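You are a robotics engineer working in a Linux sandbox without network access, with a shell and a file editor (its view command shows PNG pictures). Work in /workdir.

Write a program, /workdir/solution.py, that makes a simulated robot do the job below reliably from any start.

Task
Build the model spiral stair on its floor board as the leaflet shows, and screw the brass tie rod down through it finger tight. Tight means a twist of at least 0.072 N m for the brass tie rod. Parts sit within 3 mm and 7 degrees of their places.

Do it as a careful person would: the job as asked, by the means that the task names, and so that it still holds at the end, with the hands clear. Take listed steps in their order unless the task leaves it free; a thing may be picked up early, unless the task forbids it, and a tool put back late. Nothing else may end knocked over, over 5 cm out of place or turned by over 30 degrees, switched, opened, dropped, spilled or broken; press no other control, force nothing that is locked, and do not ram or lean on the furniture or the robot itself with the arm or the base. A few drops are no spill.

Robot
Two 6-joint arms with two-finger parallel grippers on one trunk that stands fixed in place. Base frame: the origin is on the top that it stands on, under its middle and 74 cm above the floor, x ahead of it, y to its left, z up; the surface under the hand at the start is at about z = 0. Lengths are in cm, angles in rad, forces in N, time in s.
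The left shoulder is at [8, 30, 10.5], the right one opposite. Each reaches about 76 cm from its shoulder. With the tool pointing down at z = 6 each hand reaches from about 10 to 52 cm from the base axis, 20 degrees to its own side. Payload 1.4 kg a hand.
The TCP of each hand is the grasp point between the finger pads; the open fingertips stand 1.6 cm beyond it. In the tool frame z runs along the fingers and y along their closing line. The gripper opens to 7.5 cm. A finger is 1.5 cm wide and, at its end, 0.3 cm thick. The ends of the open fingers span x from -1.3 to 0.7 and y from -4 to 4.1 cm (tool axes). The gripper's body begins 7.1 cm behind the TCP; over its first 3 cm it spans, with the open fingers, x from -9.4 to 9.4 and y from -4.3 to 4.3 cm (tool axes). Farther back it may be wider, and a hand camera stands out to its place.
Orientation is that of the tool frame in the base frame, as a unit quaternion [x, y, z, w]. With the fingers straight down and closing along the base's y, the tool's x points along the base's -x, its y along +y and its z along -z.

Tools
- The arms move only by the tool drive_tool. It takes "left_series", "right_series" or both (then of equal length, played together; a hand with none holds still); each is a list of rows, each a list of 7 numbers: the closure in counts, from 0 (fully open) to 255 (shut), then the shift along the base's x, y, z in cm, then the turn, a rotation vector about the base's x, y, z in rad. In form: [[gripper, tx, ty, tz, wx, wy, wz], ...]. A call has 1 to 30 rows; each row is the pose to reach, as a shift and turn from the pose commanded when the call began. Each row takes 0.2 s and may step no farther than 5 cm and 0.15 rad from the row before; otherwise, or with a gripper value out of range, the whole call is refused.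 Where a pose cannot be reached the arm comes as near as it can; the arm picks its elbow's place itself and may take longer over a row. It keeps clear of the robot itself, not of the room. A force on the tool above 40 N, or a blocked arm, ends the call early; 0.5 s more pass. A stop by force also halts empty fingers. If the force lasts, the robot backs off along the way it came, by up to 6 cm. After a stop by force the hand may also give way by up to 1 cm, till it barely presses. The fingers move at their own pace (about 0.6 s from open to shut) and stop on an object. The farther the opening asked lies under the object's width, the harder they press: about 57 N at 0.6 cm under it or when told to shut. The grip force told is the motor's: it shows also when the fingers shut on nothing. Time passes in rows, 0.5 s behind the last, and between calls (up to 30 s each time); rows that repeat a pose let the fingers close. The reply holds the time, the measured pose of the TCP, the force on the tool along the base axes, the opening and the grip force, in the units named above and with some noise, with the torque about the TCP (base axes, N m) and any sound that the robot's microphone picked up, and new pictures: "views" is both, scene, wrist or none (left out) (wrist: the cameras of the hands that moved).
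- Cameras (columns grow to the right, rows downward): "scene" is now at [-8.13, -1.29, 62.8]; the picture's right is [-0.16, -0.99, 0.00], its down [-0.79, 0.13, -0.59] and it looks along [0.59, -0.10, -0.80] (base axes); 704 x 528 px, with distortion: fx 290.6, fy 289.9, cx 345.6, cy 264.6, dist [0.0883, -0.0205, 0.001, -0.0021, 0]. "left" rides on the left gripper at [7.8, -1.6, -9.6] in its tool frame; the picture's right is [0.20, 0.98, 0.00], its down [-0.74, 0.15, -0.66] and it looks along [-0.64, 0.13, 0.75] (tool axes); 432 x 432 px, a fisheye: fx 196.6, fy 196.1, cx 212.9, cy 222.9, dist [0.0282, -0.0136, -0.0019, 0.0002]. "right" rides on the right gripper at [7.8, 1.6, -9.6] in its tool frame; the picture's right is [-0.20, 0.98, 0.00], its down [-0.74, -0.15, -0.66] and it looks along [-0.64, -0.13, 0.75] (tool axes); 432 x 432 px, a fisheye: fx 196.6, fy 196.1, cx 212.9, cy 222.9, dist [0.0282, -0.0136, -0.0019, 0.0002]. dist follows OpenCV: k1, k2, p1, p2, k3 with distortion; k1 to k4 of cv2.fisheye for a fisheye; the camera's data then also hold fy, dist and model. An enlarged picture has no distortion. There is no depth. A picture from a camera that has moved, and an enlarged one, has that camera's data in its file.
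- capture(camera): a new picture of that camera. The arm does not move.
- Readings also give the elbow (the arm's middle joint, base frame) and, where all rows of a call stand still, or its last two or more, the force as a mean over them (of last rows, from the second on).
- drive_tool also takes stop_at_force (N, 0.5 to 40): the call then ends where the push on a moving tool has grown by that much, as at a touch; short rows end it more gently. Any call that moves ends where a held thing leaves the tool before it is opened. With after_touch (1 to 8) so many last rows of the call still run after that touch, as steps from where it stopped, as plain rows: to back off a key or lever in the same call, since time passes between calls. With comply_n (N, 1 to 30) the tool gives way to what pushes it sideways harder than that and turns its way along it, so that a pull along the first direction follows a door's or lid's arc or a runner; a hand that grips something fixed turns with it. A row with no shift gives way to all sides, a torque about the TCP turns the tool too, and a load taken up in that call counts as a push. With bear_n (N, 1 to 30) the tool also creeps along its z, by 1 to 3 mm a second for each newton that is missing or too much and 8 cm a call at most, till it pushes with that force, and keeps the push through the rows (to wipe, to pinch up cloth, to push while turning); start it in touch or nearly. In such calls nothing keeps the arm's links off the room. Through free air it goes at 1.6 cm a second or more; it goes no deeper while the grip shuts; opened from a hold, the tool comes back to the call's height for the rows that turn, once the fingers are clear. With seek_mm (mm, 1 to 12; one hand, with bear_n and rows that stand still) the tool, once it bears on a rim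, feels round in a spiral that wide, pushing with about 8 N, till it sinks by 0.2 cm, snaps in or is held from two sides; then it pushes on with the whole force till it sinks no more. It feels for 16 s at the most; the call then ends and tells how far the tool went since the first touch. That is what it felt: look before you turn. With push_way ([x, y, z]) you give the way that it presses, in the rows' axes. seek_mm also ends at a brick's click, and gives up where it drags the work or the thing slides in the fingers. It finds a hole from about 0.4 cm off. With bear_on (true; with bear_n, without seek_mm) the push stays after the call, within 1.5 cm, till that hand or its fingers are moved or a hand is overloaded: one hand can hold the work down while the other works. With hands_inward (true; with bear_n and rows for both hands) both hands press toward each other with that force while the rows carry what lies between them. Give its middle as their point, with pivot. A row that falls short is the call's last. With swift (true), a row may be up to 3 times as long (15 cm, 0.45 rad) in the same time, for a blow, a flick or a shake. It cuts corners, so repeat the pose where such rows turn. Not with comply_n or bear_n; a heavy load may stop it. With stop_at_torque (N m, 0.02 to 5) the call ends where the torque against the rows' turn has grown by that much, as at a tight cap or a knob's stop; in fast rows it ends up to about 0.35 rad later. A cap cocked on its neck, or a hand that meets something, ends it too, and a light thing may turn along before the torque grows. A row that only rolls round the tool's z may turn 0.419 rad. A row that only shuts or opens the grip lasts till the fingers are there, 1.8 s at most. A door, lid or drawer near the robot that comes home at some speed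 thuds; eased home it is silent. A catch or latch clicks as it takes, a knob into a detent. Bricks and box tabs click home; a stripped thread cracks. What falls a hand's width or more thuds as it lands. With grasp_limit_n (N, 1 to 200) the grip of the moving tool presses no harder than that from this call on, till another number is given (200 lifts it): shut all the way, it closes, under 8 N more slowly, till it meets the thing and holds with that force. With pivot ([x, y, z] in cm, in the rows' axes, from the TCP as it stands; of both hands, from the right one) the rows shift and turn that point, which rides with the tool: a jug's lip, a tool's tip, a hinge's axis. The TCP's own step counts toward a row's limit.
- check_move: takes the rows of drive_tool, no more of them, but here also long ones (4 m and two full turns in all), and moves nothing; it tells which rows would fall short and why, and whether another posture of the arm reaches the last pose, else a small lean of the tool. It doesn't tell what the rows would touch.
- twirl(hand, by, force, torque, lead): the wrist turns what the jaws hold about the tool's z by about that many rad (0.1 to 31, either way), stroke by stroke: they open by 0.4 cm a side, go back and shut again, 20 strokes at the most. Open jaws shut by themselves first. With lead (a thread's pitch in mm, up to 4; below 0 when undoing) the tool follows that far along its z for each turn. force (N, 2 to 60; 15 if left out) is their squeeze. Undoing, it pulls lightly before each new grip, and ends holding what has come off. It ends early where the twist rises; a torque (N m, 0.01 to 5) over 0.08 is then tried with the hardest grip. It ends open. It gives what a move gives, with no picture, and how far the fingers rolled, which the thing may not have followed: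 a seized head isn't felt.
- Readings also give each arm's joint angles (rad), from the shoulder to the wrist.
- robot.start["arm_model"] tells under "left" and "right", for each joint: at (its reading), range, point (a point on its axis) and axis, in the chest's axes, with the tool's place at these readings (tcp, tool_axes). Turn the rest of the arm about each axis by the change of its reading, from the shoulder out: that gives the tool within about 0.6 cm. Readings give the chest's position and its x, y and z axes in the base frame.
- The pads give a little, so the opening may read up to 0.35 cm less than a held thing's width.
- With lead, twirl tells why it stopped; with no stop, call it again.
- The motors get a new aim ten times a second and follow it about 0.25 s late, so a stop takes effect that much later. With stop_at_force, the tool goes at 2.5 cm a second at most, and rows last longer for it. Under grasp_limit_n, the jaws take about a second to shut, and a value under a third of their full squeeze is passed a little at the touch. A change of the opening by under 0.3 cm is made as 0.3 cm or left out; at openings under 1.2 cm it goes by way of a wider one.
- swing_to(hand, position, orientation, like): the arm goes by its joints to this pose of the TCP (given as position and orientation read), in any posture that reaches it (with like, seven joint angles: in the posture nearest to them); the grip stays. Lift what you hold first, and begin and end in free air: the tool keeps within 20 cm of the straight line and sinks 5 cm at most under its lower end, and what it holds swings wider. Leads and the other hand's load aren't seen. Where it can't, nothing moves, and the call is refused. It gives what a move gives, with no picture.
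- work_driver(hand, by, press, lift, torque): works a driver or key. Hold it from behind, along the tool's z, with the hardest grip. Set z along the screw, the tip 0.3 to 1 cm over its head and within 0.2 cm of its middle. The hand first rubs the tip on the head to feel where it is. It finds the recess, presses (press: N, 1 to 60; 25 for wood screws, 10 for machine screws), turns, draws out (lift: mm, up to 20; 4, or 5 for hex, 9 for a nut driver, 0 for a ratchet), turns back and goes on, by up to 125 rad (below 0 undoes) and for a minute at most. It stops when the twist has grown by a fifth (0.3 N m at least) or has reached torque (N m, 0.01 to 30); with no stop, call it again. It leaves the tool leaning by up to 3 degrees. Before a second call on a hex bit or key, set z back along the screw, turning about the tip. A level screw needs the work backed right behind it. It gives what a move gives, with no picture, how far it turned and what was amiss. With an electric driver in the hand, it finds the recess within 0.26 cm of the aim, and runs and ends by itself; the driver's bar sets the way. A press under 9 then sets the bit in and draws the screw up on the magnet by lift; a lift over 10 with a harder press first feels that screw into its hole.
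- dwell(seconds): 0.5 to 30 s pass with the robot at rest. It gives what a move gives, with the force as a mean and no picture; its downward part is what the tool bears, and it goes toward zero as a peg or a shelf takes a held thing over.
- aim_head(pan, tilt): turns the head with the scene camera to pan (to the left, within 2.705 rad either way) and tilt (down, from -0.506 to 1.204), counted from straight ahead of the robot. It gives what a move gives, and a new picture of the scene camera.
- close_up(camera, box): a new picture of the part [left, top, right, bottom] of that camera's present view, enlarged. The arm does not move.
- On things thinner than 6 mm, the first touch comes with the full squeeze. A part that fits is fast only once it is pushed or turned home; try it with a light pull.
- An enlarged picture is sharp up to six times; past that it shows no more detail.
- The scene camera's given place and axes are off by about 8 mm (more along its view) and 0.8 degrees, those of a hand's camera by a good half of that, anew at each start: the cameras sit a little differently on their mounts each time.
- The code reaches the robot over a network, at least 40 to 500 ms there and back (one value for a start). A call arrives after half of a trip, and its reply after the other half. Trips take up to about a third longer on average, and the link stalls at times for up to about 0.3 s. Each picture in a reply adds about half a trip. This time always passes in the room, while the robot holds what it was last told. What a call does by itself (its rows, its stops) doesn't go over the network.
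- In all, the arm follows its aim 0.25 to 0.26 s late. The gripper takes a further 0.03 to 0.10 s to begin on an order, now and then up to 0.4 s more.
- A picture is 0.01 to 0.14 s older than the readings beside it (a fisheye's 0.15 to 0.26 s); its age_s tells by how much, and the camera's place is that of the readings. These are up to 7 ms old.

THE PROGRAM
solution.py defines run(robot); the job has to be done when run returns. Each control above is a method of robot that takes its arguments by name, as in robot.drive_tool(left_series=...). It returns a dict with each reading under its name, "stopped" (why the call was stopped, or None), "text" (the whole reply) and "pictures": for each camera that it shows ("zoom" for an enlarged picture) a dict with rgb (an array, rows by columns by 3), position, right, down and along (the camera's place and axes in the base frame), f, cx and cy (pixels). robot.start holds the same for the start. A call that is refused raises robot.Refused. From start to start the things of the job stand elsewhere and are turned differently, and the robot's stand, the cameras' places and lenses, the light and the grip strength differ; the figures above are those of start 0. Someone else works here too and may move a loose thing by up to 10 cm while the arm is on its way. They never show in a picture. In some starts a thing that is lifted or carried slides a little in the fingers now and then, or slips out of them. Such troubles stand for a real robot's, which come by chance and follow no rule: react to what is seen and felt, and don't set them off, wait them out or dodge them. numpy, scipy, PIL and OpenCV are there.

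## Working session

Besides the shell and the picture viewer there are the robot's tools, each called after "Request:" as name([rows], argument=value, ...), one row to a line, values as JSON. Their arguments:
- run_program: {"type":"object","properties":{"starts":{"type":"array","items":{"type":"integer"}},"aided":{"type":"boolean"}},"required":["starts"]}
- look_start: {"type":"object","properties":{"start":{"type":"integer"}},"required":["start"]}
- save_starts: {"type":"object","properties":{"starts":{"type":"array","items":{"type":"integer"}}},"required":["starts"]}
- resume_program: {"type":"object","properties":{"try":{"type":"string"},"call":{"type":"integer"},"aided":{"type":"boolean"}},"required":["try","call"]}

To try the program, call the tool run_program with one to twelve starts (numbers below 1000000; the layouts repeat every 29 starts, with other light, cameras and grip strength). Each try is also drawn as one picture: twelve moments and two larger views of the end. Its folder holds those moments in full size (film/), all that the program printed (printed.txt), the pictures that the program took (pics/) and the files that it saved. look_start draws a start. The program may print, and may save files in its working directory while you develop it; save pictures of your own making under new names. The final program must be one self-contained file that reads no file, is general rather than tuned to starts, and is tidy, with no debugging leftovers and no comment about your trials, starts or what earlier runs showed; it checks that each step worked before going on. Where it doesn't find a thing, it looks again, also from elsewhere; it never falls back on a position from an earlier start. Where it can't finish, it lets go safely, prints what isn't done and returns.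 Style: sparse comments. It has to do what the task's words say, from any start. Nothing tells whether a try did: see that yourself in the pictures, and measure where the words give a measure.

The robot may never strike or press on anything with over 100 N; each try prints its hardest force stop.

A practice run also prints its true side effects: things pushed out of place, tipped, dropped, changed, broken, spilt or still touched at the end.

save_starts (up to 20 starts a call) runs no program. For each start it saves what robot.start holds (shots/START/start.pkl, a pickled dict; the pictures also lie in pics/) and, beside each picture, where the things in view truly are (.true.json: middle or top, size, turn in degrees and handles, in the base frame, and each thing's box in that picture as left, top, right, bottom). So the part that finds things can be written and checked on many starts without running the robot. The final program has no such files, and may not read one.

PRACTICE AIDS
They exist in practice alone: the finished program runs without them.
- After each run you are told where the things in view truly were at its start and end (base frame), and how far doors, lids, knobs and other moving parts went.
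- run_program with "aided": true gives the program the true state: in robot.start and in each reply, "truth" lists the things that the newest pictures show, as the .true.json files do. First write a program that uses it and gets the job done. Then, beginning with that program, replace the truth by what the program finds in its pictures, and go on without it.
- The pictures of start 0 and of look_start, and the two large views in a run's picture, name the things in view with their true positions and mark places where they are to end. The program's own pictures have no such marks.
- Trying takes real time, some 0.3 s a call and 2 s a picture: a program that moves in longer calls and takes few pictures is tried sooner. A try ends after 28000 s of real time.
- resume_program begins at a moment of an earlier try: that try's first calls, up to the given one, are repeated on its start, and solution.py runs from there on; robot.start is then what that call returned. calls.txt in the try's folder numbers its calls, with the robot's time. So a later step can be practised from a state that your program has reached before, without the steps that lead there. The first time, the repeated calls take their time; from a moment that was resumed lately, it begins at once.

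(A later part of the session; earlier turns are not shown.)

```bash
cd /workdir; cat src/d_arm.py src/e_plan.py
```

```text
# ---------------------------------------------------------------- the arms

OPEN = 3.3


class Chain:
    """Closed-form kinematics of one arm, for single poses or arrays of them."""
    USED = [0, 1, 3, 4, 5, 6]

    def __init__(self, model, chest):
        self.start = np.array(model['at'])[self.USED]
        self.lo, self.hi = np.array(model['range'])[self.USED].T
        points = np.array(model['point'])[self.USED] + chest
        axes = unit(np.array(model['axis'])[self.USED])
        tool = pose(ortho(np.array(model['tool_axes']).T), np.array(model['tcp']) + chest)
        for j in range(6):
            R = rot(-axes[j] * self.start[j])
            back = pose(R, points[j] - R @ points[j])
            points[j:], axes[j:], tool = apply(back, points[j:]), axes[j:] @ R.T, back @ tool
        self.sign = round(axes[0, 2])
        self.base = points[0] * [1, 1, 0]
        self.shoulder = (points[1] - self.base) * [1, 0, 1]
        self.upper, self.fore = np.diff(points[1:4], axis=0) * [1, 0, 1]
        self.neck = (points[4] - points[3]) * UP
        self.zero = np.round(tool[:3, :3])
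        self.offset = self.zero.T @ (tool[:3, 3] - points[3] - self.neck) * [1, 0, 1]

    def links(self, q):
        """Tool poses, and the places of shoulder, elbow, wrist pitch joint and wrist centre."""
        q = np.asarray(q, float)
        R = rz(self.sign * q[..., 0])
        joints = [self.base + R @ self.shoulder]
        for j, link in enumerate((self.upper, self.fore, self.neck)):
            R = R @ about(1, q[..., j + 1])
            joints.append(joints[-1] + R @ link)
        R = R @ about(0, self.sign * q[..., 4]) @ about(1, q[..., 5]) @ self.zero
        T = np.zeros(q.shape[:-1] + (4, 4))
        T[..., :3, :3], T[..., :3, 3], T[..., 3, 3] = R, joints[-1] + R @ self.offset, 1
        return T, np.stack(joints, -2)

    def fk(self, q):
        return self.links(q)[0]

    def jacobian(self, q, held=np.eye(4)):
        T = self.fk(q + np.vstack([np.zeros(6), np.eye(6) * 1e-5])) @ held
        spin = T[1:, :3, :3] @ T[0, :3, :3].T
        return np.c_[T[1:, :3, 3] - T[0, :3, 3], spin[:, 2, 1], spin[:, 0, 2], spin[:, 1, 0]].T * 1e5

    def ik(self, T):
        """Elbow-up joint angles; NaN beyond the arm's length."""
        wrist = T[..., :3, 3] - T[..., :3, :3] @ self.offset - self.base
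        swing = np.arctan2(wrist[..., 1], wrist[..., 0])
        M = rz(-swing) @ T[..., :3, :3] @ self.zero.T * self.sign
        pitch = np.arctan2(M[..., 0, 1], M[..., 2, 1]) % (2 * np.pi)
        x = np.hypot(wrist[..., 0], wrist[..., 1]) - self.shoulder[0] - self.neck[2] * np.sin(pitch)
        z = wrist[..., 2] - self.shoulder[2] - self.neck[2] * np.cos(pitch)
        a, b = np.linalg.norm(self.upper), np.linalg.norm(self.fore)
        with np.errstate(invalid='ignore'):
            bend = np.arccos((x * x + z * z - a * a - b * b) / (2 * a * b))
        lift = np.arctan2(x, z) - np.arctan2(b * np.sin(bend), a + b * np.cos(bend))
        elbow = bend - math.atan2(self.fore[0], self.fore[2])
        return np.stack([self.sign * swing, lift, elbow, pitch - lift - elbow,
                         np.arccos(np.clip(M[..., 1, 1] * self.sign, -1, 1)),
                         np.arctan2(M[..., 1, 0], -M[..., 1, 2])], -1)

    def spare(self, q):
        """How far the joints are from their limits and from a stretched elbow."""
        room = np.minimum(q - self.lo, self.hi - q).min(-1)
        return np.nan_to_num(np.minimum(room, q[..., 2] - 0.45), nan=-1.0)


class Link:
    """The robot, with its latest readings."""

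    def __init__(self, robot):
        self.robot, self.now = robot, robot.start
        self.white = {camera: table_colour(picture['rgb']) for camera, picture in robot.start['pictures'].items()}

    def call(self, name, **arguments):
        reply = getattr(self.robot, name)(**arguments)
        self.now = {**self.now, **reply}
        DBG.call(name, arguments, reply)  #D
        return reply

    def picture(self, camera, box=None):
        if box is None:
            picture = self.call('capture', camera=camera)['pictures'][camera]
        else:
            picture = self.call('close_up', camera=camera, box=[int(round(b)) for b in box])['pictures']['zoom']
        return View(picture, self.white[camera])


class Arm:
    FRICTION = np.array([11, 17, 17, 14, 11, 11]) / 1000
    SCATTER = np.array([1.5, 2.5, 2.5, 1.7, 1.2, 1.2]) / 1000
    SUBSETS = np.array(list(itertools.product([0, 1], repeat=6)), float)

    def __init__(self, link, side):
        self.link, self.side = link, side
        self.chain = Chain(link.now['arm_model'][side], np.array(link.now['chest position']))
        self.aim = self.chain.start.copy()
        self.closure = 0
        self.slack = np.array([self.FRICTION, self.FRICTION])
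        self.mount = np.eye(4)
        self.lean, self.offset = np.eye(3), np.zeros(3)
        self.camera = self.at_stair = None

    def read(self, name):
        return np.array(self.link.now[f'{self.side}_{name}'], float)

    @property
    def gap(self):
        return float(self.read('finger_gap'))

    @property
    def joints(self):
        """The coarse joint readings, sharpened by the finer reading of the tool's pose."""
        q = self.read('joint angles')[Chain.USED]
        told = pose(Rotation.from_quat(self.read('orientation')).as_matrix(), self.read('position'))
        weight = np.array([100, 100, 100, 1200, 1200, 1200.0])
        J = self.chain.jacobian(q) * weight[:, None]
        return q + np.linalg.solve(J.T @ J + 1500 ** 2 * np.eye(6), J.T @ (between(self.chain.fk(q), told) * weight))

    def links(self, q):
        """As the chain gives them, but with the lean and offset that the camera has shown."""
        T, joints = self.chain.links(q)
        T = T @ pose(self.lean)
        T[..., :3, 3] += self.offset
        return T, joints + self.offset

    @property
    def tool(self):
        return self.links(self.joints)[0]

    def solve(self, T):
        T = T @ pose(self.lean.T)
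        T[..., :3, 3] -= self.offset
        return self.chain.ik(T)

    def anchor(self, seen, known):
        """Corrects lean and offset so that a pose seen in the tool's frame falls on its known pose."""
        true, told = known @ inv(seen), self.chain.fk(self.joints)
        self.lean, self.offset = told[:3, :3].T @ true[:3, :3], true[:3, 3] - told[:3, 3]

    def body(self):
        return gripper_model(round(self.gap, 1)), np.eye(4)

    def send(self, qs, **options):
        for i in range(0, len(qs), 30):
            origin = self.chain.fk(self.aim)
            part = np.clip(qs[i:i + 30], self.chain.lo + 0.004, self.chain.hi - 0.004)
            rows = [[int(self.closure)] + between(origin, T).tolist() for T in self.chain.fk(part)]
            reply = self.link.call('drive_tool', **{self.side + '_series': rows}, **options)
            self.aim = part[-1]
            if reply.get('stopped'):
                self.settle_aim()
                raise Halted(reply['stopped'])

    def settle_aim(self):
        """After a stop the commanded pose is unknown: commands the pose where the hand is."""
        self.aim = np.clip(self.joints, self.chain.lo + 0.01, self.chain.hi - 0.01)
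        T = self.chain.fk(self.aim)
        with contextlib.suppress(self.link.robot.Refused):
            self.link.call('swing_to', hand=self.side, position=T[:3, 3].tolist(), like=np.insert(self.aim, 2, 0).tolist(),
                           orientation=Rotation.from_matrix(T[:3, :3]).as_quat().tolist())

    def follow(self, qs, rest=True, **options):
        """Leads each joint along the path by its friction; with rest, the command then goes back to the path's end."""
        qs = np.array(qs)
        before = self.joints
        way, lead = np.zeros(6), []
        for step, whole in zip(np.diff(np.vstack([before, qs]), axis=0), qs - before):
            way = np.where(np.abs(step) > 1e-3 / len(qs), np.sign(step), way)
            lead.append(way * np.where(way > 0, self.slack[0], self.slack[1]))
        rows = qs + lead
        self.send(np.vstack([rows, rows[-1], rows[-1]] + [qs[-1]] * rest), **options)
        return way

    def path(self, corners, speed):
        """Rows through these joint angles, eased in and out."""
        corners = np.array(corners)
        dense = np.vstack([np.linspace(a, b, 12)[:-1] for a, b in zip(corners, corners[1:])] + [corners[-1]])
        T = self.chain.fk(dense)
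        turn = np.linalg.norm(np.diff(T[:, :3, :3], axis=0), axis=(1, 2)) / math.sqrt(2)
        shift = np.linalg.norm(np.diff(T[:, :3, 3], axis=0), axis=1)
        length = np.r_[0, np.cumsum(np.maximum(shift / speed, turn / min(0.1, 0.04 * speed)) + 1e-9)]
        count = int(math.ceil(length[-1] + min(2.0, length[-1])))
        pace = np.minimum(np.minimum(np.arange(1, count + 1), np.arange(count, 0, -1)), 3.0)
        at = np.cumsum(pace) / pace.sum() * length[-1]
        return np.stack([np.interp(at, length, column) for column in dense.T], 1)

    def line(self, goal, speed=2.0):
        start = self.tool
        d = between(start, goal)
        qs = self.solve(np.array([nudge(start, d * s) for s in np.linspace(0, 1, 7)[1:]]))
        if self.chain.spare(qs).min() < -0.005:
            raise Halted('out of reach')
        self.follow(self.path(np.vstack([self.joints, qs]), speed))

    def travel(self, corners, speed=3.5):
        corners = [self.joints] + list(corners)
        self.follow(np.vstack([self.path(leg, speed) for leg in zip(corners, corners[1:])]))

    def settle(self, goal, held=np.eye(4), near=(0.05, 0.05, 0.08), angle=0.014, rounds=5):
        """Creeps up on a pose of the tool, or of what it holds, with short pulses of as few joints as will do."""
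        weight = 1 / np.r_[near, np.broadcast_to(angle, 3)]
        for _ in range(rounds):
            q = self.joints
            miss = between(self.tool @ held, goal) * weight
            DBG.say('    settle', miss / weight * [10, 10, 10, 57, 57, 57], level=2)  #D
            if np.abs(miss).max() < 1:
                return
            J = self.chain.jacobian(q, pose(self.lean) @ held) * weight[:, None]
            Js = J * self.SUBSETS[:, None]
            steps = np.linalg.solve(Js.transpose(0, 2, 1) @ Js + 400 * np.eye(6), (miss @ Js)[..., None])[..., 0]
            cost = np.square(miss - steps @ J.T).sum(1) + self.SUBSETS @ np.square(J * self.SCATTER).sum(0)
            step = steps[1 + cost[1:].argmin()]
            step[np.abs(step) < 1e-3] = 0
            self.pulse(q, step)

    def dip(self, held):
        """The joint step that lowers what is held by 1 cm with the shoulder alone, and the shift and turn it gives."""
        column = self.chain.jacobian(self.joints, pose(self.lean) @ held)[:, 1]
        return np.eye(6)[1] / -column[2], column / -column[2]

    def lower(self, held, depth):
        """Lowers (or raises) by the shoulder alone: friction keeps the other joints, and so the line, steady."""
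        q, step = self.joints, self.dip(held)[0] * depth
        self.follow([q + step * share for share in (0.5, 1)])
        DBG.say('      lower', depth, step * 1000, 'got', (self.joints - q) * 1000, level=2)  #D

    def pulse(self, q, step):
        way = self.follow([q + step])
        moved = (self.joints - q) * way
        DBG.say('      pulse', step * 1000, 'got', (self.joints - q) * 1000, 'slack', np.where(way > 0, self.slack[0], self.slack[1]) * np.abs(way) * 1000, level=2)  #D
        short = np.abs(step) - moved
        short = np.where(moved < 7e-4, np.maximum(short, 0.003), 0.6 * short)
        self.slack += np.array([way > 0, way < 0]) * np.clip(short, -0.006, 0.006)
        self.slack = np.clip(self.slack, 0.4 * self.FRICTION, 2 * self.FRICTION)

    def grip(self, gap, force=30):
        """Moves the fingers and waits till they are there, or hold something."""
        self.closure = int(np.clip(round(255 * (1 - gap / 7.5)), 0, 255))
        q = self.joints
        for _ in range(4):
            self.send([q] * 2, grasp_limit_n=force)
            if abs(self.gap - gap) < 0.25 or gap < self.gap and self.read('gripper_force') > 0.6 * force:
                break

    def look(self, points=None, margin=1.15):
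        """A picture of the hand camera in the tool's frame, enlarged to take in these points of that frame."""
        box = None
        if points is not None:
            uv = self.camera.project(points)
            middle = (uv.min(0) + uv.max(0)) / 2 - self.camera.c
            least = 36 * math.cos(min(np.linalg.norm(middle / self.camera.f), 0.95)) ** 2
            half = np.clip(np.ptp(uv, axis=0).max() * margin / 2, least, 130)
            while np.linalg.norm(np.abs(middle) + half) > 1.07 * self.camera.f[0]:
                middle *= 0.99
            middle = np.clip(middle + self.camera.c, half, self.camera.w - half)
            box = np.r_[middle - half, middle + half]
        view = self.link.picture(self.side, box)
        return view.moved(self.mount @ inv(self.chain.fk(self.joints)))

    def calibrate(self):
        """Finds where the camera really sits, from the fingers in its pictures."""
        self.camera = self.look()
        for gap, reach in ((None, 1.0), (OPEN, 0.2)):
            if gap is None:
                views = [self.camera]
            else:
                self.grip(gap)
                views = [self.look(), self.look(block([-3, 0.4], [-gap / 2 - 0.5, gap / 2 + 0.5], [-2, 1.6]))]
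            F, share, _ = fit(*self.body(), views, (), reach, None, (1, 1, 1, 0.004, 0.004, 0.004))
            DBG.say('mount', self.side, between(np.eye(4), F) * [1, 1, 1, 57, 57, 57], share)  #D
            if share > 0.5:
                self.mount, self.camera = inv(F) @ self.mount, self.camera.moved(inv(F))
# ---------------------------------------------------------------- keeping clear

@functools.lru_cache(None)
def hand_shape(side, gap):
    """Six-sided blocks that hold the fingers, the gripper and its camera: their planes and their corners."""
    g, cam = gap / 2, 1.7 if side == 'right' else -1.7
    fingers = np.vstack([block([-0.7, 0.45], [-g - 0.25, g + 0.25], [1.6]), block([-6.5, 0.45], [-g - 2.4, g + 2.4], [-4.8])])
    pieces = [fingers, block([-8.5, 0.7], [-g - 2.5, g + 2.5], [-7, -4.6]), block([-9.4, 0.9], [-4.5, 4.5], [-10.1, -6.3]),
              block([-9, -1], [-4, 4], [-17, -10]), block([-1, 7], [cam / 2 - 1.3, cam / 2 + 1.3], [-14.5, -10]),
              block([6.4, 10], [cam - 1.7, cam + 1.7], [-12, -8.4])]
    solids = [Solid(points, HAND) for points in pieces]
    return np.vstack([s.normals for s in solids]), np.hstack([s.offsets for s in solids]), np.vstack(pieces)


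def hand_distance(points, shape):
    outside = np.maximum(points @ shape[0].T - shape[1], 0)
    return np.sqrt(np.square(outside).reshape(len(points), len(shape[1]) // 6, 6).sum(2).min(1))


def strung(a, b, radius):
    n = int(np.linalg.norm(np.subtract(b, a)) / (0.6 * radius)) + 2
    return np.c_[np.linspace(a, b, n), np.full(n, radius)]


class Room:
    """Obstacles as balls, over the table and in front of the leaning leaflets."""
    CLUTTER, RAILS, LEAFLET_SLOPE = 2.5, 6.5, 0.5

    def __init__(self, balls, back):
        self.balls, self.back = balls, back

    def clearance(self, arm, qs, gap, load=None, low=False):
        """Least distance at each row of joint angles; with low, fingers and load may go down to the table."""
        T, joints = arm.links(np.atleast_2d(qs))
        R, p = T[:, :3, :3], T[:, :3, 3]
        shape = hand_shape(arm.side, round(gap, 1))
        corners = shape[2]
        if load is not None:
            corners = np.vstack([load[:, :3], corners])
        outer = corners @ R.transpose(0, 2, 1) + p[:, None]
        room = np.minimum(outer[:, -32 if low else 0:, 2].min(1) - (self.CLUTTER if low else self.RAILS),
                          (self.back + self.LEAFLET_SLOPE * outer[..., 2] - outer[..., 0]).min(1))

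        span = np.linalg.norm(corners - [0, 0, -6], axis=1).max() + 4
        i, j = np.nonzero(cdist(p - 6 * R[:, :, 2], self.balls[:, :3]) - self.balls[:, 3] < span)
        local = np.einsum('nk,nkl->nl', self.balls[j, :3] - p[i], R[i])
        distance = hand_distance(local, shape)
        if load is not None and len(local):
            distance = np.minimum(distance, cdist(local, load[:, :3]).min(1) - load[0, 3])
        np.minimum.at(room, i, distance - self.balls[j, 3])

        along = np.linspace(0, 1, 6)[:, None, None]
        upper = joints[:, 0] + along * (joints[:, 1] - joints[:, 0])
        own = np.einsum('snk,nkl->snl', upper - p, R).reshape(-1, 3)
        room = np.minimum(room, hand_distance(own, shape).reshape(6, -1).min(0) - 4.0)
        fore = np.vstack([joints[:, k] + along * (joints[:, k + 1] - joints[:, k]) for k in (1, 2)])
        tall = self.balls[self.balls[:, 2] + self.balls[:, 3] > fore[..., 2].min() - 10]
        if len(tall):
            room = np.minimum(room, (cdist(fore.reshape(-1, 3), tall[:, :3]) - tall[:, 3]).min(1).reshape(12, -1).min(0) - 4.2)
        return np.minimum(room, 4.0)

    def route(self, arm, goal, gap, load=None):
        """Corners of a free path through joint space, or None."""
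        start = arm.joints
        rng = np.random.default_rng(1)
        ends = np.array([start, goal])
        at_ends = self.clearance(arm, ends, gap, load)

        def apart(A, B):
            return (cdist(arm.chain.fk(A)[:, :3, 3], arm.chain.fk(B)[:, :3, 3]) + 12 * cdist(A, B, 'chebyshev'))

        def free(qs, margin):
            need = np.minimum(margin, (at_ends - 0.3 + 0.12 * apart(qs, ends)).min(1))
            return self.clearance(arm, qs, gap, load) >= need

        for margin, count in ((2.5, 0), (2.5, 250), (2.0, 600), (1.2, 900)):
            share = np.clip(rng.uniform(-0.5, 1.5, (count, 1)), 0, 1)
            T = arm.chain.fk(start + share * (goal - start))
            spread = rng.choice([3, 6, 12], count)[:, None]
            T[:, :3, 3] += np.c_[rng.normal(size=(count, 2)) * spread, rng.uniform(0, 14, count)]
            out = rz(np.arctan2(T[:, 1, 3] - arm.chain.base[1], T[:, 0, 3] - arm.chain.base[0]))
            T[:, :3, :3] = (out @ about(1, -rng.uniform(0, 0.5, count)) @ rz(rng.normal(size=count) * 0.3)
                            @ out.transpose(0, 2, 1) @ T[:, :3, :3])
            vias = arm.chain.ik(T)
            vias = vias[arm.chain.spare(vias) > 0.06]
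            nodes = np.vstack([ends, vias[free(vias, margin + 0.3)][:200] if len(vias) else vias])
            cost = apart(nodes, nodes) + 8
            checked = set()
            for _ in range(350):
                lengths, before = dijkstra(cost, indices=1, return_predecessors=True)
                if np.isinf(lengths[0]):
                    break
                way = [0]
                while way[-1] != 1:
                    way.append(before[way[-1]])
                for a, b in zip(way, way[1:]):
                    if (a, b) not in checked:
                        if not free(np.linspace(nodes[a], nodes[b], 2 + int(cost[a, b] / 2)), margin).all():
                            cost[a, b] = cost[b, a] = np.inf
                            break
                        checked.add((a, b))
                else:
                    return nodes[way[1:]]
        return None


# ---------------------------------------------------------------- grasps of a hub

class Grasps:
    """All ways to take a part by its hub: tool poses in the part's frame, each with a cost of its own."""

    def __init__(self, kind):
        yaw, tilt = (a.ravel() for a in np.meshgrid(np.radians(np.arange(0, 360, 12)), np.linspace(-0.14, 0.7, 7)))
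        middle, half = np.mean(kind.fan), np.ptp(kind.fan) / 2
        over_plate = np.abs(np.abs(wrap(yaw - middle)) - np.pi / 2) < half + 0.55
        R = tool_axes(yaw, tilt)
        corner = np.c_[-0.4 * np.cos(yaw), -0.4 * np.sin(yaw), np.where(over_plate, 0.6, 0.35)]
        T = np.array([pose(r, c - r @ [0.4, 0, 1.6]) for r, c in zip(R, corner)])
        railing = kind.balls[kind.balls[:, 2] > 0.8]
        railing = railing[np.hypot(railing[:, 0], railing[:, 1]) > 4, :3]
        room = np.array([min(hand_distance(apply(inv(raised(t, h)), railing), hand_shape(side, OPEN)).min()
                             for h in (0, 1.5, 3) for side in ('left', 'right')) for t in T])
        hidden = np.clip(np.abs(wrap(yaw + np.pi - middle + 0.25)) - 1.7, 0, 2)
        cost = 3 * np.abs(tilt - 0.42) + 6 * np.clip(0.27 - tilt, 0, 1) + 0.6 * over_plate + 0.9 * hidden + 1 / np.clip(room, 0.1, 2.5)
        self.poses, self.cost = T[room > 0.7], cost[room > 0.7]


GRASPS = {kind: Grasps(kind) for kind in (TREAD, LANDING)}


def effort(arm, room, stages, grasps):
    """How awkward each grasp is while its part goes through these poses; infinite where it can't be done."""
    qs = arm.solve(np.array(stages)[:, None] @ grasps)
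    spare = arm.chain.spare(qs).min(0)
    clear = np.zeros(len(grasps))
    ok = spare > 0.07
    if ok.any():
        clear[ok] = room.clearance(arm, qs[:, ok].reshape(-1, 6), OPEN, low=True).reshape(len(stages), -1).min(0)
    reach = np.linalg.norm(stages[0][:2, 3] - arm.chain.base[:2])
    cost = 0.25 / np.clip(spare, 0.01, 0.4) + 2 / np.clip(clear, 0.01, 3) + (max(reach - 34, 0) / 9) ** 2
    return np.where(ok & (clear > 0.2), cost, np.inf)
```

```bash
cd /workdir; cat src/f_1world.py src/f_2moves.py
```

```text
# ---------------------------------------------------------------- what stands where

class Thing:
    def __init__(self, kind, T, quality=0.0):
        self.kind, self.T, self.quality = kind, T, quality
        self.failures = 0

    @property
    def body(self):
        return self.kind.solids, self.T

    @property
    def balls(self):
        return carried(self.T, self.kind.balls)

    def distance(self, other):
        return np.linalg.norm(self.T[:2, 3] - other.T[:2, 3])


class Hold:
    """A thing in a hand, with its pose L in the tool's frame."""

    def __init__(self, arm, thing, L):
        self.arm, self.thing, self.kind, self.L = arm, thing, thing.kind, L
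        self.failures = 0


def upright(T, z=0.0):
    return pose(rz(heading(T)), [T[0, 3], T[1, 3], z])


def detect(kinds, view, hiding, low, high, most=7, solids=None):
    """Things of these kinds that the view shows between two corners of the table, the surest first."""
    maps, found = evidence(view, hiding), []
    for kind in kinds:
        for score, T in search(kind.pattern, view, maps, low, high, most=most):
            if score > 0.4:
                T, share, agree = fit(solids or kind.solids, T, [view], hiding, 1.0 if kind is BOARD else 0.5,
                                      sigma=(1, 1, 0.5, 0.03, 0.03, 0.2))
                DBG.say('   detect', kind.name, score, show(T), share, agree, level=2)  #D
                if share > 0.6 and agree > 30 and share + score > 1.25:
                    found.append(Thing(kind, T, share + score))
    found.sort(key=lambda f: -f.quality)
    return [f for i, f in enumerate(found) if all(f.distance(g) > 2.2 for g in found[:i])]


def kind_at(level):
    return TREAD if level < TREADS else LANDING


def fit_rod(L, views, others, reach, **options):
    """Fits the rod from several places along its own axis, where its long edges give no hold."""
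    fits = []
    for slide in np.linspace(-reach, reach, 1 + 2 * int(reach / 0.25)) if reach >= 0.25 else [0]:
        T = fit(ROD.solids, L @ pose(None, slide * UP), views, others, min(reach, 0.6), **options)[0]
        fits.append(fit(ROD.solids, T, views, others, 0.15, **options))
    return max(fits, key=lambda f: f[2])


class World:
    """The board, the stack on it (in the board's frame), the loose parts and the rod."""
    LOW, HIGH = np.array([0, -50]), np.array([54, 52])
    CELLS = np.array([[x, y, 0.5] for x in range(4, 54, 2) for y in range(-48, 52, 2)])

    def __init__(self, link):
        self.link = link
        self.arms = [Arm(link, side) for side in ('left', 'right')]
        self.board = self.rod = self.stand = self.leaflet = self.held = self.whole = None
        self.stack, self.parts = [], []
        self.back = 44.0
        self.unseen = np.ones(len(self.CELLS))
        self.scene_fix = np.eye(4)

    def stacked(self, levels=None):
        """The parts on the board; with levels, as they will stand when there are so many."""
        poses = self.stack if levels is None else [seat(k) for k in range(levels)]
        return [Thing(kind_at(k), self.board.T @ T) for k, T in enumerate(poses)]

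    def stair_model(self):
        return BOARD.solids + [s for k, T in enumerate(self.stack) for s in placed(kind_at(k).solids, T)]

    def fixed(self, levels=None):
        return [t for t in (self.board, self.rod, self.stand) if t] + (self.stacked(levels) if self.board else [])

    def things(self, skip=None):
        return [t for t in self.fixed() + self.parts if t is not skip]

    def missing(self, kind):
        return (TREADS if kind is TREAD else 1) - sum(t.kind is kind for t in self.things() + [self.held] if t)

    def load(self, arm):
        if self.held and self.held.arm is arm:
            return carried(self.held.L, self.held.kind.balls)
        return None

    def room(self, arm, things, alone=False):
        balls = [t.balls for t in things + [self.leaflet] if t]
        balls += [strung([0, 0, 3], [0, 0, 55], 3.3), np.c_[ring(3, 1.5, 10), np.full(10, 2)]]
        for other in self.arms:
            balls.append(strung(other.chain.base + UP, other.chain.base + 9 * UP, 4.5))
            if other is not arm and not alone:
                T, joints = other.links(other.joints)
                line = np.vstack([joints, apply(T, [[-4.4, 0, -7], [0, 0, -1]])])
                balls += [strung(a, b, 5.0) for a, b in zip(line, line[1:])]
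                balls.append(strung(*apply(T, [[0, 0, -12], [8, 0, -10]]), 3))
        self.back = max([self.back] + [max(t.balls[:, 0].max() + 0.8, t.T[0, 3] + 5) for t in self.things()])
        return Room(np.vstack(balls), self.back)

    def arm_bodies(self):
        bodies = []
        for arm in self.arms:
            T, joints = arm.links(arm.joints)
            line = np.vstack([arm.chain.base, joints, apply(T, [[-4.4, 0, -9]])])
            bodies += [([Solid(tube(a, b, 4.2), HAND) for a, b in zip(line, line[1:])], np.eye(4)), (arm.body()[0], T)]
        if self.held:
            bodies.append((self.held.kind.solids, self.held.arm.tool @ self.held.L))
        return bodies

    def scene(self, points=None):
        """A picture of the scene camera; with points, an enlarged one that takes them in."""
        box = None
        if points is not None:
            uv, size = self.whole.project(points), np.array([self.whole.w, self.whole.h])
            half = size * np.clip((np.ptp(uv, axis=0) / size).max(), 1 / 6, 1) / 2
            middle = np.clip((uv.min(0) + uv.max(0)) / 2, half, size - half)
            box = np.r_[middle - half, middle + half]
        return self.link.picture('scene', box).moved(self.scene_fix)

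    def pick_out(self, kind, hiding, solids=None):
        """One large thing anywhere on the table, from the scene camera."""
        for score, guess in search(kind.pattern, self.whole, evidence(self.whole, hiding), self.LOW, self.HIGH, cell=0.4, most=3):
            close = self.scene(apply(guess, block([-11, 11], [-11, 11], [0, 14])))
            for found in detect([kind], close, hiding, guess[:2, 3] - 3, guess[:2, 3] + 3, 1, solids):
                DBG.say(kind.name, show(found.T), found.quality)  #D
                DBG.draw('find', [close], [(solids or kind.solids, found.T)])  #D
                return found.T
        return None

    def find_board(self):
        self.whole = self.scene()
        T = self.pick_out(BOARD, self.arm_bodies(), self.stair_model())
        if T is None and self.stack:
            T = self.pick_out(BOARD, self.arm_bodies())
        if T is not None:
            self.board = Thing(BOARD, upright(T))
            self.scene_fix, self.whole = raised(self.scene_fix, -T[2, 3]), self.whole.moved(pose(None, -T[2, 3] * UP))
        return T is not None

    def find_stack(self):
        """Looks how many parts stand on the board, from the one that was to come next downwards."""
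        hiding, known = self.arm_bodies(), self.stack
        for level in range(min(len(known), TREADS), -1, -1):
            self.stack = known[:level]
            solids, place = kind_at(level).solids, self.board.T @ (known + [seat(level)])[level]
            view = self.scene(apply(place, block([-7, 7], [-7, 7], [-2, 6])))
            others = hiding + [(self.stair_model(), self.board.T)]
            T, share, agree = fit(solids, place, [view], others, 0.4, sigma=(1, 1, 1e-3, 0.003, 0.003, 0.1))
            miss = between(self.board.T @ seat(level), T)
            DBG.say('stack level', level, miss * U, share, agree)  #D
            DBG.draw('level', [view], [(solids, T)], others)  #D
            if share > 0.6 and agree > 60 and np.linalg.norm(miss[:3]) < 0.3 and np.abs(miss[3:]).max() < 0.11:
                self.stack.append(seat(level) @ pose(rz(miss[5])))
                break

    def find_rod(self):
        self.rod = None
        hiding = self.arm_bodies() + [(self.stair_model(), self.board.T)]
        if len(self.stack) > TREADS:
            view = self.scene(apply(self.board.T, block([-3, 3], [-3, 3], [TOP - 3, TOP + 5])))
            T, share, agree = fit_rod(raised(self.board.T, ROD_REST + 0.5), [view], hiding, 1.2, sigma=(0.01, 0.01, 1, 1e-3, 1e-3, 1e-3))
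            DBG.say('rod in column', show(T), share, agree)  #D
            DBG.draw('column', [view], [(ROD.solids, T)], hiding)  #D
            if share > 0.5 and agree > 30:
                self.rod = Thing(ROD, pose(None, self.board.T[:3, 3] + T[2, 3] * UP))
                return
        T = self.pick_out(RACK, hiding)
        if T is not None:
            self.rod, self.stand = Thing(ROD, upright(T, ROD_FOOT)), Thing(STAND, upright(T))

    @property
    def threaded(self):
        return self.rod is not None and self.rod.distance(self.board) < 2 and len(self.stack) > TREADS

    def find_leaflet(self):
        maps = evidence(self.whole, self.arm_bodies() + [self.board.body])
        score, T = search(LEAFLET.pattern, self.whole, maps, (self.board.T[0, 3] + 9, -40), (66, 40), cell=0.5, turns=180, most=1)[0]
        DBG.say('leaflet', score, show(T))  #D
        if score > 0.5 and abs(heading(T)) < 0.6:
            self.leaflet, self.back = Thing(LEAFLET, T), max(self.back, T[0, 3] - 0.5)

    def find_parts(self):
        """Forgets the loose parts and finds them anew in enlarged pictures of the scene camera."""
        hiding = self.arm_bodies() + [t.body for t in self.fixed()]
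        kinds = [TREAD, LANDING] if len(self.stack) < TREADS else [LANDING]
        found = []
        xs, ys = np.linspace(self.LOW[0], self.HIGH[0], 3), np.linspace(self.LOW[1], self.HIGH[1], 4)
        for (x0, x1), (y0, y1) in itertools.product(zip(xs, xs[1:]), zip(ys, ys[1:])):
            view = self.scene(block([x0 - 3, x1 + 3], [y0 - 3, y1 + 3], [0, 7]))
            found += detect(kinds, view, hiding, (x0 - 1, y0 - 1), (x1 + 1, y1 + 1))
        self.parts = []
        for f in sorted(found, key=lambda f: -f.quality):
            if all(f.distance(p) > 2.2 for p in self.parts) and self.missing(f.kind) > 0:
                self.parts.append(Thing(f.kind, upright(f.T), f.quality))
        self.unseen = np.exp(-np.square(np.linalg.norm(self.CELLS - self.board.T[:3, 3], axis=1) / 30))
        self.unseen *= np.abs(apply(inv(self.board.T), self.CELLS)).max(1) > 9.5
        self.unseen *= 1 - 0.97 * self.shown(self.whole, hiding, self.CELLS)

    @staticmethod
    def shown(view, hiding, cells):
        """How well, from 0 to 1, the view would show a part at each of these places."""
        points = (cells[:, None] + np.vstack([np.zeros(3), ring(2.5, 0, 5)])).reshape(-1, 3)
        rays = points - view.eye
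        free = view.inside(view.project(points), 6) & (rays @ view.T[:3, 2] > 0)
        free[free] = cast(hiding, view.eye, unit(rays[free]))[0] > np.linalg.norm(rays[free], axis=1) - 0.3
        sharp = np.clip((40 - np.linalg.norm(cells - view.eye, axis=1)) / 12, 0, 1) if view.fisheye else 1
        return free.reshape(len(cells), -1).mean(1) ** 3 * sharp

    def glance(self, arm, centre, span=14, target=None):
        """Looks at the table with a hand camera; corrects the arm by the parts known, and the parts by the picture."""
        local = arm.look()
        tool = arm.tool
        hiding = [(arm.body()[0], tool)] + [t.body for t in self.fixed()]
        found = detect([TREAD, LANDING], local.moved(tool), hiding, centre - span, centre + span)
        pairs = [(p, f, p.T[:2, 3] - f.T[:2, 3]) for f in found for p in self.parts
                 if f.kind is p.kind and abs(wrap(heading(f.T) - heading(p.T))) < 0.15 and f.distance(p) < 2.2]
        if pairs:
            p, f, _ = max(pairs, key=lambda a: sum(np.linalg.norm(a[2] - b[2]) < 1.2 for b in pairs)
                          + 0.5 * (a[0] is target) - 0.01 * np.linalg.norm(a[1].T[:3, 3] - tool[:3, 3]))
            DBG.say('glance innovation', between(f.T, p.T) * U, len(found), len(pairs))  #D
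            arm.anchor(inv(tool) @ f.T, p.T)
        view, seen = local.moved(arm.tool), []
        for f in found:
            T = arm.tool @ inv(tool) @ f.T
            T[:3, 3] = view.eye + (T[:3, 3] - view.eye) * view.eye[2] / (view.eye[2] - T[2, 3])
            f.T = upright(T)
            same = [p for p in self.parts if p not in seen and p.distance(f) < 2.5]
            if not same and self.missing(f.kind) <= 0:
                same = [p for p in self.parts if p not in seen and p.kind is f.kind and p.distance(f) < 14
                        and all(p.distance(g) > 2.5 for g in found)]
            if same:
                part = min(same, key=f.distance)
                if part.kind is f.kind or f.quality > part.quality:
                    if part.distance(f) > 0.8:  #D
                        DBG.say('part moved', show(part.T), show(f.T))  #D
                    part.kind, part.T = f.kind, f.T
                    seen.append(part)
            elif self.missing(f.kind) > 0:
                DBG.say('new part', f.kind.name, show(f.T), f.quality)  #D
                self.parts.append(f)
                seen.append(f)
        DBG.draw('glance', [view], [p.body for p in seen], [(arm.body()[0], arm.tool)])  #D
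        near = np.abs(self.CELLS[:, :2] - centre).max(1) < span
        self.unseen[near] *= 1 - 0.9 * self.shown(view, hiding, self.CELLS[near])
        return seen
# ---------------------------------------------------------------- getting about and looking round

class Mover:
    def __init__(self, robot):
        self.link = Link(robot)
        self.world = World(self.link)
        self.arms = self.world.arms
        self.rng = np.random.default_rng(0)

    @staticmethod
    def parked(arm):
        out = np.sign(arm.chain.base[1]) * 0.95
        return arm.chain.ik(pose(tool_axes(out, 0.45), arm.chain.base + polar(29, out, 25)))

    def wake(self):
        """Calibrates the hand cameras and takes the arms up and out of the scene camera's way."""
        for arm in self.arms:
            arm.calibrate()
            x, y, z = arm.tool[:3, 3]
            corners = [arm.solve(pose(tool_axes(0, tilt), [x, y, height])) for tilt, height in ((0.2, z + 6), (0.5, 25))]
            arm.follow(arm.path([arm.joints] + corners + [self.parked(arm)], 3.5))
        self.link.call('aim_head', pan=0, tilt=1.0)

    def go(self, arm, q):
        world = self.world
        route = world.room(arm, world.things()).route(arm, q, arm.gap, world.load(arm)) if arm.chain.spare(q) > 0 else None
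        if route is None:
            raise Halted('there is no free way')
        DBG.say('route', arm.side, len(route), arm.links(route)[0][:, :3, 3].round(0).tolist())  #D
        arm.travel(route)

    def park(self, arm):
        if np.abs(arm.joints - self.parked(arm)).max() > 0.1:
            self.go(arm, self.parked(arm))

    def move(self, arm, goal):
        for other in self.arms:
            if other is not arm:
                self.park(other)
        self.go(arm, arm.solve(goal))

    def back_off(self, arm):
        """Draws a hand out from among things, upwards or, if empty, also backwards."""
        room, load = self.world.room(arm, self.world.things()), self.world.load(arm)
        for _ in range(4):
            goals = [raised(arm.tool, 2.5)] + [arm.tool @ pose(None, -2.5 * UP)] * (load is None)
            goals = [T for T in goals if arm.chain.spare(arm.solve(T)) > 0.01]
            clear = room.clearance(arm, arm.solve(np.array([arm.tool] + goals)), arm.gap, load)
            if clear[0] > 2 or not goals:
                return
            arm.line(goals[clear[1:].argmax()], 1.2)

    def vantages(self, arm, cells, hiding):
        """Safe poses of the tool, each with how much of the cells its camera would show."""
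        n = 900
        out = self.rng.uniform(-1.5, 1.5, n) - np.sign(arm.chain.base[1]) * 0.4
        T = np.tile(np.eye(4), (n, 1, 1))
        T[:, :3, :3] = tool_axes(out + self.rng.uniform(-0.9, 0.9, n), self.rng.uniform(0.05, 0.55, n))
        T[:, :3, 3] = arm.chain.base + np.c_[unit(np.c_[np.cos(out), np.sin(out)]) * self.rng.uniform(18, 48, (n, 1)),
                                             self.rng.uniform(13, 25, n)]
        T = T[(arm.chain.spare(arm.solve(T)) > 0.12) & (cdist(T[:, :3, 3], cells).min(1) < 30)]
        if len(T):
            T = T[self.world.room(arm, self.world.things(), alone=True).clearance(arm, arm.solve(T), OPEN) >= 4]
        return [(self.world.shown(arm.camera.moved(t), hiding + [(arm.body()[0], t)], cells), t) for t in T]

    def explore(self, kinds):
        """Looks with the hands where the scene camera can't, while parts of these kinds are missing."""
        world = self.world
        for _ in range(6):
            if all(world.missing(kind) <= 0 for kind in kinds):
                return
            weight = world.unseen * (cdist(world.CELLS, np.vstack([t.balls for t in world.things()])[:, :3]).min(1) > 1.5)
            cells = world.CELLS[self.rng.choice(len(weight), 50, p=weight ** 2 / np.square(weight).sum())]
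            shown, T, arm = max(((shown, T, arm) for arm in self.arms
                                 for shown, T in self.vantages(arm, cells, [t.body for t in world.fixed()])),
                                key=lambda v: v[0].sum())
            DBG.say('explore', arm.side, shown.sum(), shown @ cells / shown.sum())  #D
            self.acquaint(arm)
            self.move(arm, T)
            world.glance(arm, shown @ cells[:, :2] / shown.sum(), 20)

    def acquaint(self, arm):
        """Has an arm look at the board once, to bring its camera and the scene camera into agreement."""
        world = self.world
        if arm.at_stair is None:
            cells = apply(world.board.T, np.vstack([ring(5.5, FLOOR_Z, 4, np.pi / 4), [[0, 0, PEDESTAL_Z]]]))
            views = self.vantages(arm, cells, [t.body for t in (world.rod, world.stand) if t])
            self.move(arm, max(views, key=lambda v: v[0].sum() - 0.03 * np.linalg.norm(v[1][:3, 3] - cells[-1]))[1])
            self.seek_stair(arm, arm.look(), [arm.body()], 5)

    def seek_stair(self, arm, view, hiding, doubt=2.0):
        """Finds the board near its place; within doubt the arm is corrected, beyond it the board has been moved."""
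        world, tool = self.world, arm.tool
        centre = world.board.T[:2, 3]
        found = detect([BOARD], view.moved(tool), [(s, tool @ T) for s, T in hiding], centre - 14, centre + 14, 2, world.stair_model())
        if not found:
            raise Halted('the board is not to be seen')
        B = inv(tool) @ found[0].T
        B, share, _ = fit(world.stair_model(), B, [view], hiding, 0.4)
        DBG.say('seek stair', between(tool @ B, world.board.T) * U, share)  #D
        DBG.draw('stair', [view], [(world.stair_model(), B)], hiding)  #D
        if found[0].distance(world.board) > doubt or abs(wrap(heading(tool @ B) - heading(world.board.T))) > 0.1:
            world.board.T = upright(tool @ B)
        arm.anchor(B, world.board.T)
        arm.at_stair = arm.lean, arm.offset

    def fit_stair(self, arm, views, others, reach):
        """The board's pose in the tool's frame, and the share of the stair's edges that agree with it."""
        stair, B = self.world.stair_model(), inv(arm.tool) @ self.world.board.T
        if reach > 0.3:
            B, share, _ = fit(stair, B, views[:1], others, reach)
            if share < 0.55:
                self.seek_stair(arm, views[0], others)
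                B = inv(arm.tool) @ self.world.board.T
        return fit(stair, B, views, others, 0.25)[:2]

    def survey(self):
        """Finds everything anew, with the arms out of the way."""
        world = self.world
        for arm in self.arms:
            self.park(arm)
        if not world.find_board():
            self.link.call('aim_head', pan=self.rng.uniform(-0.4, 0.4), tilt=self.rng.uniform(0.85, 1.15))
            raise Halted('the floor board is not to be seen')
        world.find_stack()
        if world.leaflet is None:
            world.find_leaflet()
        if not world.held or world.held.kind is not ROD:
            world.find_rod()
        world.parts = []
        if len(world.stack) <= TREADS:
            world.find_parts()
        DBG.say('parts', [(p.kind.name[0], *show(p.T)[[0, 1, 3]].round().tolist()) for p in world.parts])  #D
        if not world.held:
            self.explore([TREAD, LANDING])
```

```bash
cd /workdir; cat src/f_3stack.py
```

```text
# ---------------------------------------------------------------- stacking

HUB_BOX = block([-1.3, 2.5], [-1.3, 1.3], [0, RISE + SPIGOT])
HOPELESS = 30.0


def approach(level):
    """A part's last poses over its seat, kept off the rail of the tread below."""
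    return [pose(None, [0, 1.5, max(3.0, 9.5 - seat(level)[2, 3])]), pose(None, [0, 0.5, 1.9]), np.eye(4)]


class Stacker(Mover):
    def lifting(self, kind, T, things):
        """The effort of lifting a part from T, for each arm and grasp."""
        stages = [raised(T, h) for h in (0, 3, 8)]
        return np.array([effort(arm, self.world.room(arm, things, alone=True), stages, GRASPS[kind].poses) for arm in self.arms])

    def seating(self, level):
        world, grasps = self.world, GRASPS[kind_at(level)]
        stages = [world.board.T @ seat(level) @ T for T in approach(level)[::-1]]
        costs = []
        for arm in self.arms:
            room = world.room(arm, world.fixed(level), alone=True)
            local = apply(inv(stages[0]), room.balls[:, :3])
            room.balls = room.balls[(local[:, 2] + room.balls[:, 3] > 0) & (np.linalg.norm(local, axis=1) > 2)]
            costs.append(grasps.cost + effort(arm, room, stages, grasps.poses))
        return np.array(costs)

    def choose(self):
        """The next move as arm, part, grasp and the place on the table to take it to (None: to its seat)."""
        world = self.world
        level, parts = len(world.stack), world.parts
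        levels = range(level, TREADS + 1)
        seats = {k: self.seating(k) for k in levels}
        now = [self.lifting(p.kind, p.T, world.things(p)) + 3 * p.failures for p in parts]
        later = [{k: self.lifting(p.kind, p.T, world.fixed(k)) for k in (3, 6, 9) if k > level} for p in parts]
        cost = np.full((len(parts), len(levels)), 1e4)
        for (i, p), k in itertools.product(enumerate(parts), levels):
            if p.kind is kind_at(k):
                lift = now[i] if k == level else later[i][3 * math.ceil(k / 3)]
                cost[i, k - level] = min((lift + seats[k]).min(), HOPELESS * (1 + np.isinf(lift).all() * (1 + (k == level))))
        cost[:, 0] -= 200
        order = {level + k: i for i, k in zip(*linear_sum_assignment(cost))}
        DBG.say('plan', [(int(k), int(i), round(float(cost[i, k - level] + 200 * (k == level)), 1)) for k, i in sorted(order.items())])  #D
        for k, i in order.items():
            if cost[i, k - level] == 2 * HOPELESS and np.isfinite(now[i]).any():
                move = self.restage(parts[i], now[i], seats[k])
                if move:
                    return move
        i = order.get(level)
        if i is None or parts[i].kind is not kind_at(level):
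            raise Halted(f'no {kind_at(level).name} is to be seen')
        total = now[i] + seats[level]
        if total.min() < HOPELESS:
            a, g = np.unravel_index(total.argmin(), total.shape)
            return self.arms[a], parts[i], GRASPS[parts[i].kind].poses[g], None
        move = self.restage(parts[i], now[i], seats[level])
        if move is None:
            raise Halted(f'the {parts[i].kind.name} is out of reach')
        return move

    def restage(self, part, lift, seating):
        """A move to a bare place on the table from which the part can be seated."""
        world, kind = self.world, part.kind
        for arm in self.arms:
            self.park(arm)
        view = world.scene()
        bare = (np.ptp(view.rgb, axis=2) < 28) & (view.rgb.mean(2) > 110)
        others = [t for t in world.parts if t is not part] + world.fixed(TREADS)
        taken = np.vstack([t.balls for t in others])[:, :2]
        foot = kind.balls[kind.balls[:, 2] < 1, :3]
        foot = np.vstack([ring(2.5, 0, 8), 1.3 * foot, foot])
        best, spots = (np.inf, None), 0
        for x, y, turn in self.rng.uniform([10, -42, -np.pi], [world.back - 4, 42, np.pi], (3000, 3)):
            T = pose(rz(turn), [x, y, 0])
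            points = apply(T, foot)
            own = cdist(points[:, :2], part.balls[:, :2]).min(1) < 1.5
            if cdist(points[:, :2], taken).min() < 2 or not (own | (view.sample(view.project(points), bare * 1.0) > 0.9)).all():
                continue
            there = self.lifting(kind, T, others)
            first = lift + there + GRASPS[kind].cost
            cost = 0.5 * first.min() + min((there + seating).min(), 2 * HOPELESS + 0.2 * np.linalg.norm(T[:2, 3] - [26, 0]))
            if cost < best[0]:
                a, g = np.unravel_index(first.argmin(), first.shape)
                best = cost, (self.arms[a], part, GRASPS[kind].poses[g], T)
            spots += 1
            if spots > 150 and best[0] < HOPELESS or spots > 500:
                break
        DBG.say('restage', kind.name, show(part.T), best[0], best[1] and show(best[1][3]), spots)  #D
        return best[1]

    def pick(self, arm, part, grasp):
        """Lifts a part, unless it is no longer as it was planned for."""
        world, kind, planned = self.world, part.kind, part.T
        self.acquaint(arm)
        self.move(arm, raised(part.T, 8) @ grasp)
        if part not in world.glance(arm, part.T[:2, 3], target=part):
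            world.parts.remove(part)
            raise Halted(f'a {kind.name} is gone')
        stages = [raised(part.T, h) for h in (0, 3, 8)]
        if (part.kind is not kind or np.linalg.norm(between(planned, part.T) * [1, 1, 1, 8, 8, 8]) > 2
                or np.isinf(effort(arm, world.room(arm, world.things(part)), stages, grasp[None])[0])):
            return
        arm.line(raised(part.T, 2.5) @ grasp)
        L = inv(arm.tool) @ part.T
        views = [arm.look(), arm.look(apply(L, HUB_BOX), 1.6)]
        others = [arm.body()] + [(t.kind.solids, inv(arm.tool) @ t.T) for t in world.things(part) if t.distance(part) < 22]
        L, share = self.track(kind, L, views, others, 0.6)
        DBG.say('near', between(arm.tool @ L, part.T) * U, share)  #D
        DBG.draw('near', views, [(kind.solids, L)], others)  #D
        if share < 0.6 or np.linalg.norm(between(arm.tool @ L, part.T)[:3]) > 1.2:
            part.failures += 1
            arm.line(raised(arm.tool, 5.5))
            return
        arm.anchor(L, part.T)
        arm.line(part.T @ grasp)
        arm.settle(part.T @ grasp, near=(0.1, 0.1, 0.08), angle=0.03, rounds=3)
        L = inv(arm.tool) @ part.T
        arm.grip(0)
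        DBG.say('gripped', arm.gap, arm.read('gripper_force'), between(grasp, inv(L)) * U)  #D
        if not 1.5 < arm.gap < 2.4:
            part.failures += 1
            raise Halted('the grasp missed')
        world.parts.remove(part)
        L[1, 3] = 0
        world.held = Hold(arm, part, L)
        arm.line(raised(arm.tool, 8))
        self.in_hand()

    def track(self, kind, L, views, others, reach):
        """Fits a part near a pose in the tool's frame; if that fits badly, from poses slid along the fingers, too."""
        best = L, 0.0
        for attempt in range(14):
            T = L
            if attempt:
                turn = rot([0, self.rng.normal() * 0.012 * attempt, 0])
                T = pose(turn, self.rng.normal(size=3) * [1, 0.2, 1] * 0.035 * attempt) @ L
            if attempt or reach > 0.3:
                T = fit(kind.solids, T, views[:1], others, max(reach, 0.6))[0]
            T, share, _ = fit(kind.solids, T, views, others, 0.2)
            best = max(best, (T, share), key=lambda b: b[1])
            if best[1] > 0.76 - 0.01 * attempt:
                break
        return best

    def in_hand(self):
        hold = self.world.held
        arm, kind, L = hold.arm, hold.kind, hold.L
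        views = [arm.look(), arm.look(apply(L, HUB_BOX), 1.4)]
        T, share = self.track(kind, L, views, [arm.body()], 0.4)
        DBG.say('in hand', between(L, T) * U, share, arm.gap)  #D
        DBG.draw('held', views, [(kind.solids, T)], [arm.body()])  #D
        DBG.keep('held', views, L=T, gap=arm.gap)  #D
        if share < 0.55 or arm.gap < 1.2:
            raise Halted(f'the {kind.name} is not in the fingers as it should be')
        hold.L = T
        return T

    def sight(self, arm, kind, L, reach=0.25):
        """The held part and its seat, both in the tool's frame."""
        world, level = self.world, len(self.world.stack)
        stair = world.stair_model()
        B = inv(arm.tool) @ world.board.T
        below = apply(B @ seat(level), block([-1.2, 1.2], [-1.2, 1.2], [-1.3, 0]))
        views = [arm.look(), arm.look(np.vstack([apply(L, HUB_BOX), below]))]
        L, held = self.track(kind, L, views, [arm.body(), (stair, B)], 0.25)
        others = [arm.body(), (kind.solids, L)]
        B, share = self.fit_stair(arm, views, others, reach)
        S = B @ seat(level)
        if level:
            top = B @ world.stack[-1]
            rest = [BOARD.solids] + [TREAD.solids] * (level - 1)
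            top, own, _ = fit(TREAD.solids, top, views, others + list(zip(rest, [B] + [B @ T for T in world.stack])), 0.15,
                              sigma=(0.1, 0.1, 0.1, 0.003, 0.003, 0.05))
            top = inv(B) @ top
            twist = wrap(heading(top) - heading(seat(level - 1)))
            world.stack[-1] = seat(level - 1) @ pose(rz(twist))
            S = B @ pose(None, top[:3, 3] - seat(level - 1)[:3, 3]) @ seat(level) @ pose(rz(twist - np.clip(twist, -0.02, 0.02)))
            DBG.say('   top', show(inv(seat(level - 1)) @ top) * [10, 10, 10, 1, 1, 1], own)  #D
        DBG.say('sight: part in seat', show(inv(S) @ L) * [10, 10, 10, 1, 1, 1], held, share, 'innov', between(arm.tool @ B, world.board.T) * U, 'F', arm.read('contact_force'))  #D
        DBG.draw('sight', views, [(kind.solids, L), (stair, B)], [arm.body()])  #D
        DBG.keep('sight', views, L=L, B=B, gap=arm.gap, stack=list(world.stack))  #D
        if min(held, share) < 0.5:
            raise Halted(f'the {kind.name} or its seat is not to be seen')
        arm.anchor(B, world.board.T)
        if world.held:
            world.held.L = L
        return L, S

    def place(self):
        world, level = self.world, len(self.world.stack)
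        arm, kind, L = world.held.arm, world.held.kind, world.held.L
        over, beside, _ = approach(level)
        arm.lean, arm.offset = arm.at_stair
        self.move(arm, world.board.T @ seat(level) @ over @ inv(L))
        planned = world.board.T
        L, S = self.sight(arm, kind, L, 1.0)
        arm.at_stair = arm.lean, arm.offset
        if world.board.T is not planned:
            raise Halted('the board has been moved')
        target = arm.tool @ S
        arm.line(target @ beside @ inv(L), 1.2)
        for _ in range(5):
            for _ in range(5):
                poised = nudge(raised(target, SPIGOT - 0.05), -0.35 * arm.dip(L)[1])
                if np.linalg.norm(between(arm.tool @ L, poised)[:3]) > 0.6:
                    arm.line(raised(poised, 0.1) @ inv(L), 1.2)
                arm.settle(poised, L, (0.05, 0.05, 0.13))
                L, S = self.sight(arm, kind, L)
                target = arm.tool @ S
                miss, drift = between(target, arm.tool @ L), arm.dip(L)[1]
                miss += drift * (miss[2] - SPIGOT + 0.05)
                if np.linalg.norm(miss[:2]) < 0.09 and np.abs(miss[3:]).max() < 0.035:
                    break
            for _ in range(3):
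                height = between(target, arm.tool @ L)[2]
                if height > 0.1:
                    arm.lower(L, min(height, 0.6))
            L, S = self.sight(arm, kind, L)
            target = arm.tool @ S
            if (inv(S) @ L)[2, 3] < 0.22:
                break
            arm.lower(L, (inv(S) @ L)[2, 3] - SPIGOT - 0.3)
        else:
            raise Halted(f'the {kind.name} will not go onto its seat')
        arm.grip(OPEN)
        world.held = None
        L, S = self.sight(arm, kind, L)
        miss = between(np.eye(4), inv(S) @ L)
        twist = wrap(heading(inv(seat(level)) @ inv(world.board.T) @ arm.tool @ L))
        if np.linalg.norm(miss[:3]) > 0.2 or np.abs(miss[3:]).max() > 0.1:
            raise Halted(f'the {kind.name} does not sit')
        world.stack.append(seat(level) @ pose(rz(twist)))
        DBG.say('SEATED', level, np.degrees(twist))  #D
        arm.line(raised(arm.tool, 3))

    def set_down(self, T):
        world = self.world
        arm, part = world.held.arm, world.held.thing
        self.move(arm, raised(T, 8) @ inv(world.held.L))
        L = self.in_hand()
        arm.line(raised(T, 1.0) @ inv(L))
        arm.line(raised(T, -0.2) @ inv(L), 0.4)
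        arm.grip(OPEN)
        world.held = None
        part.T = T
        world.parts.append(part)
        arm.line(raised(arm.tool, 8))
        if part not in world.glance(arm, T[:2, 3], target=part):
            raise Halted(f'the {part.kind.name} does not stand where it was put')

    def step(self):
        arm, part, grasp, spot = self.choose()
        DBG.say('CHOSE', arm.side, part.kind.name, show(part.T), 'grasp yaw', np.degrees(math.atan2(-grasp[1, 0], -grasp[0, 0])), 'tilt', math.acos(-grasp[2, 2]), spot is not None and show(spot))  #D
        self.pick(arm, part, grasp)
        if self.world.held and spot is not None:
            self.set_down(spot)
```

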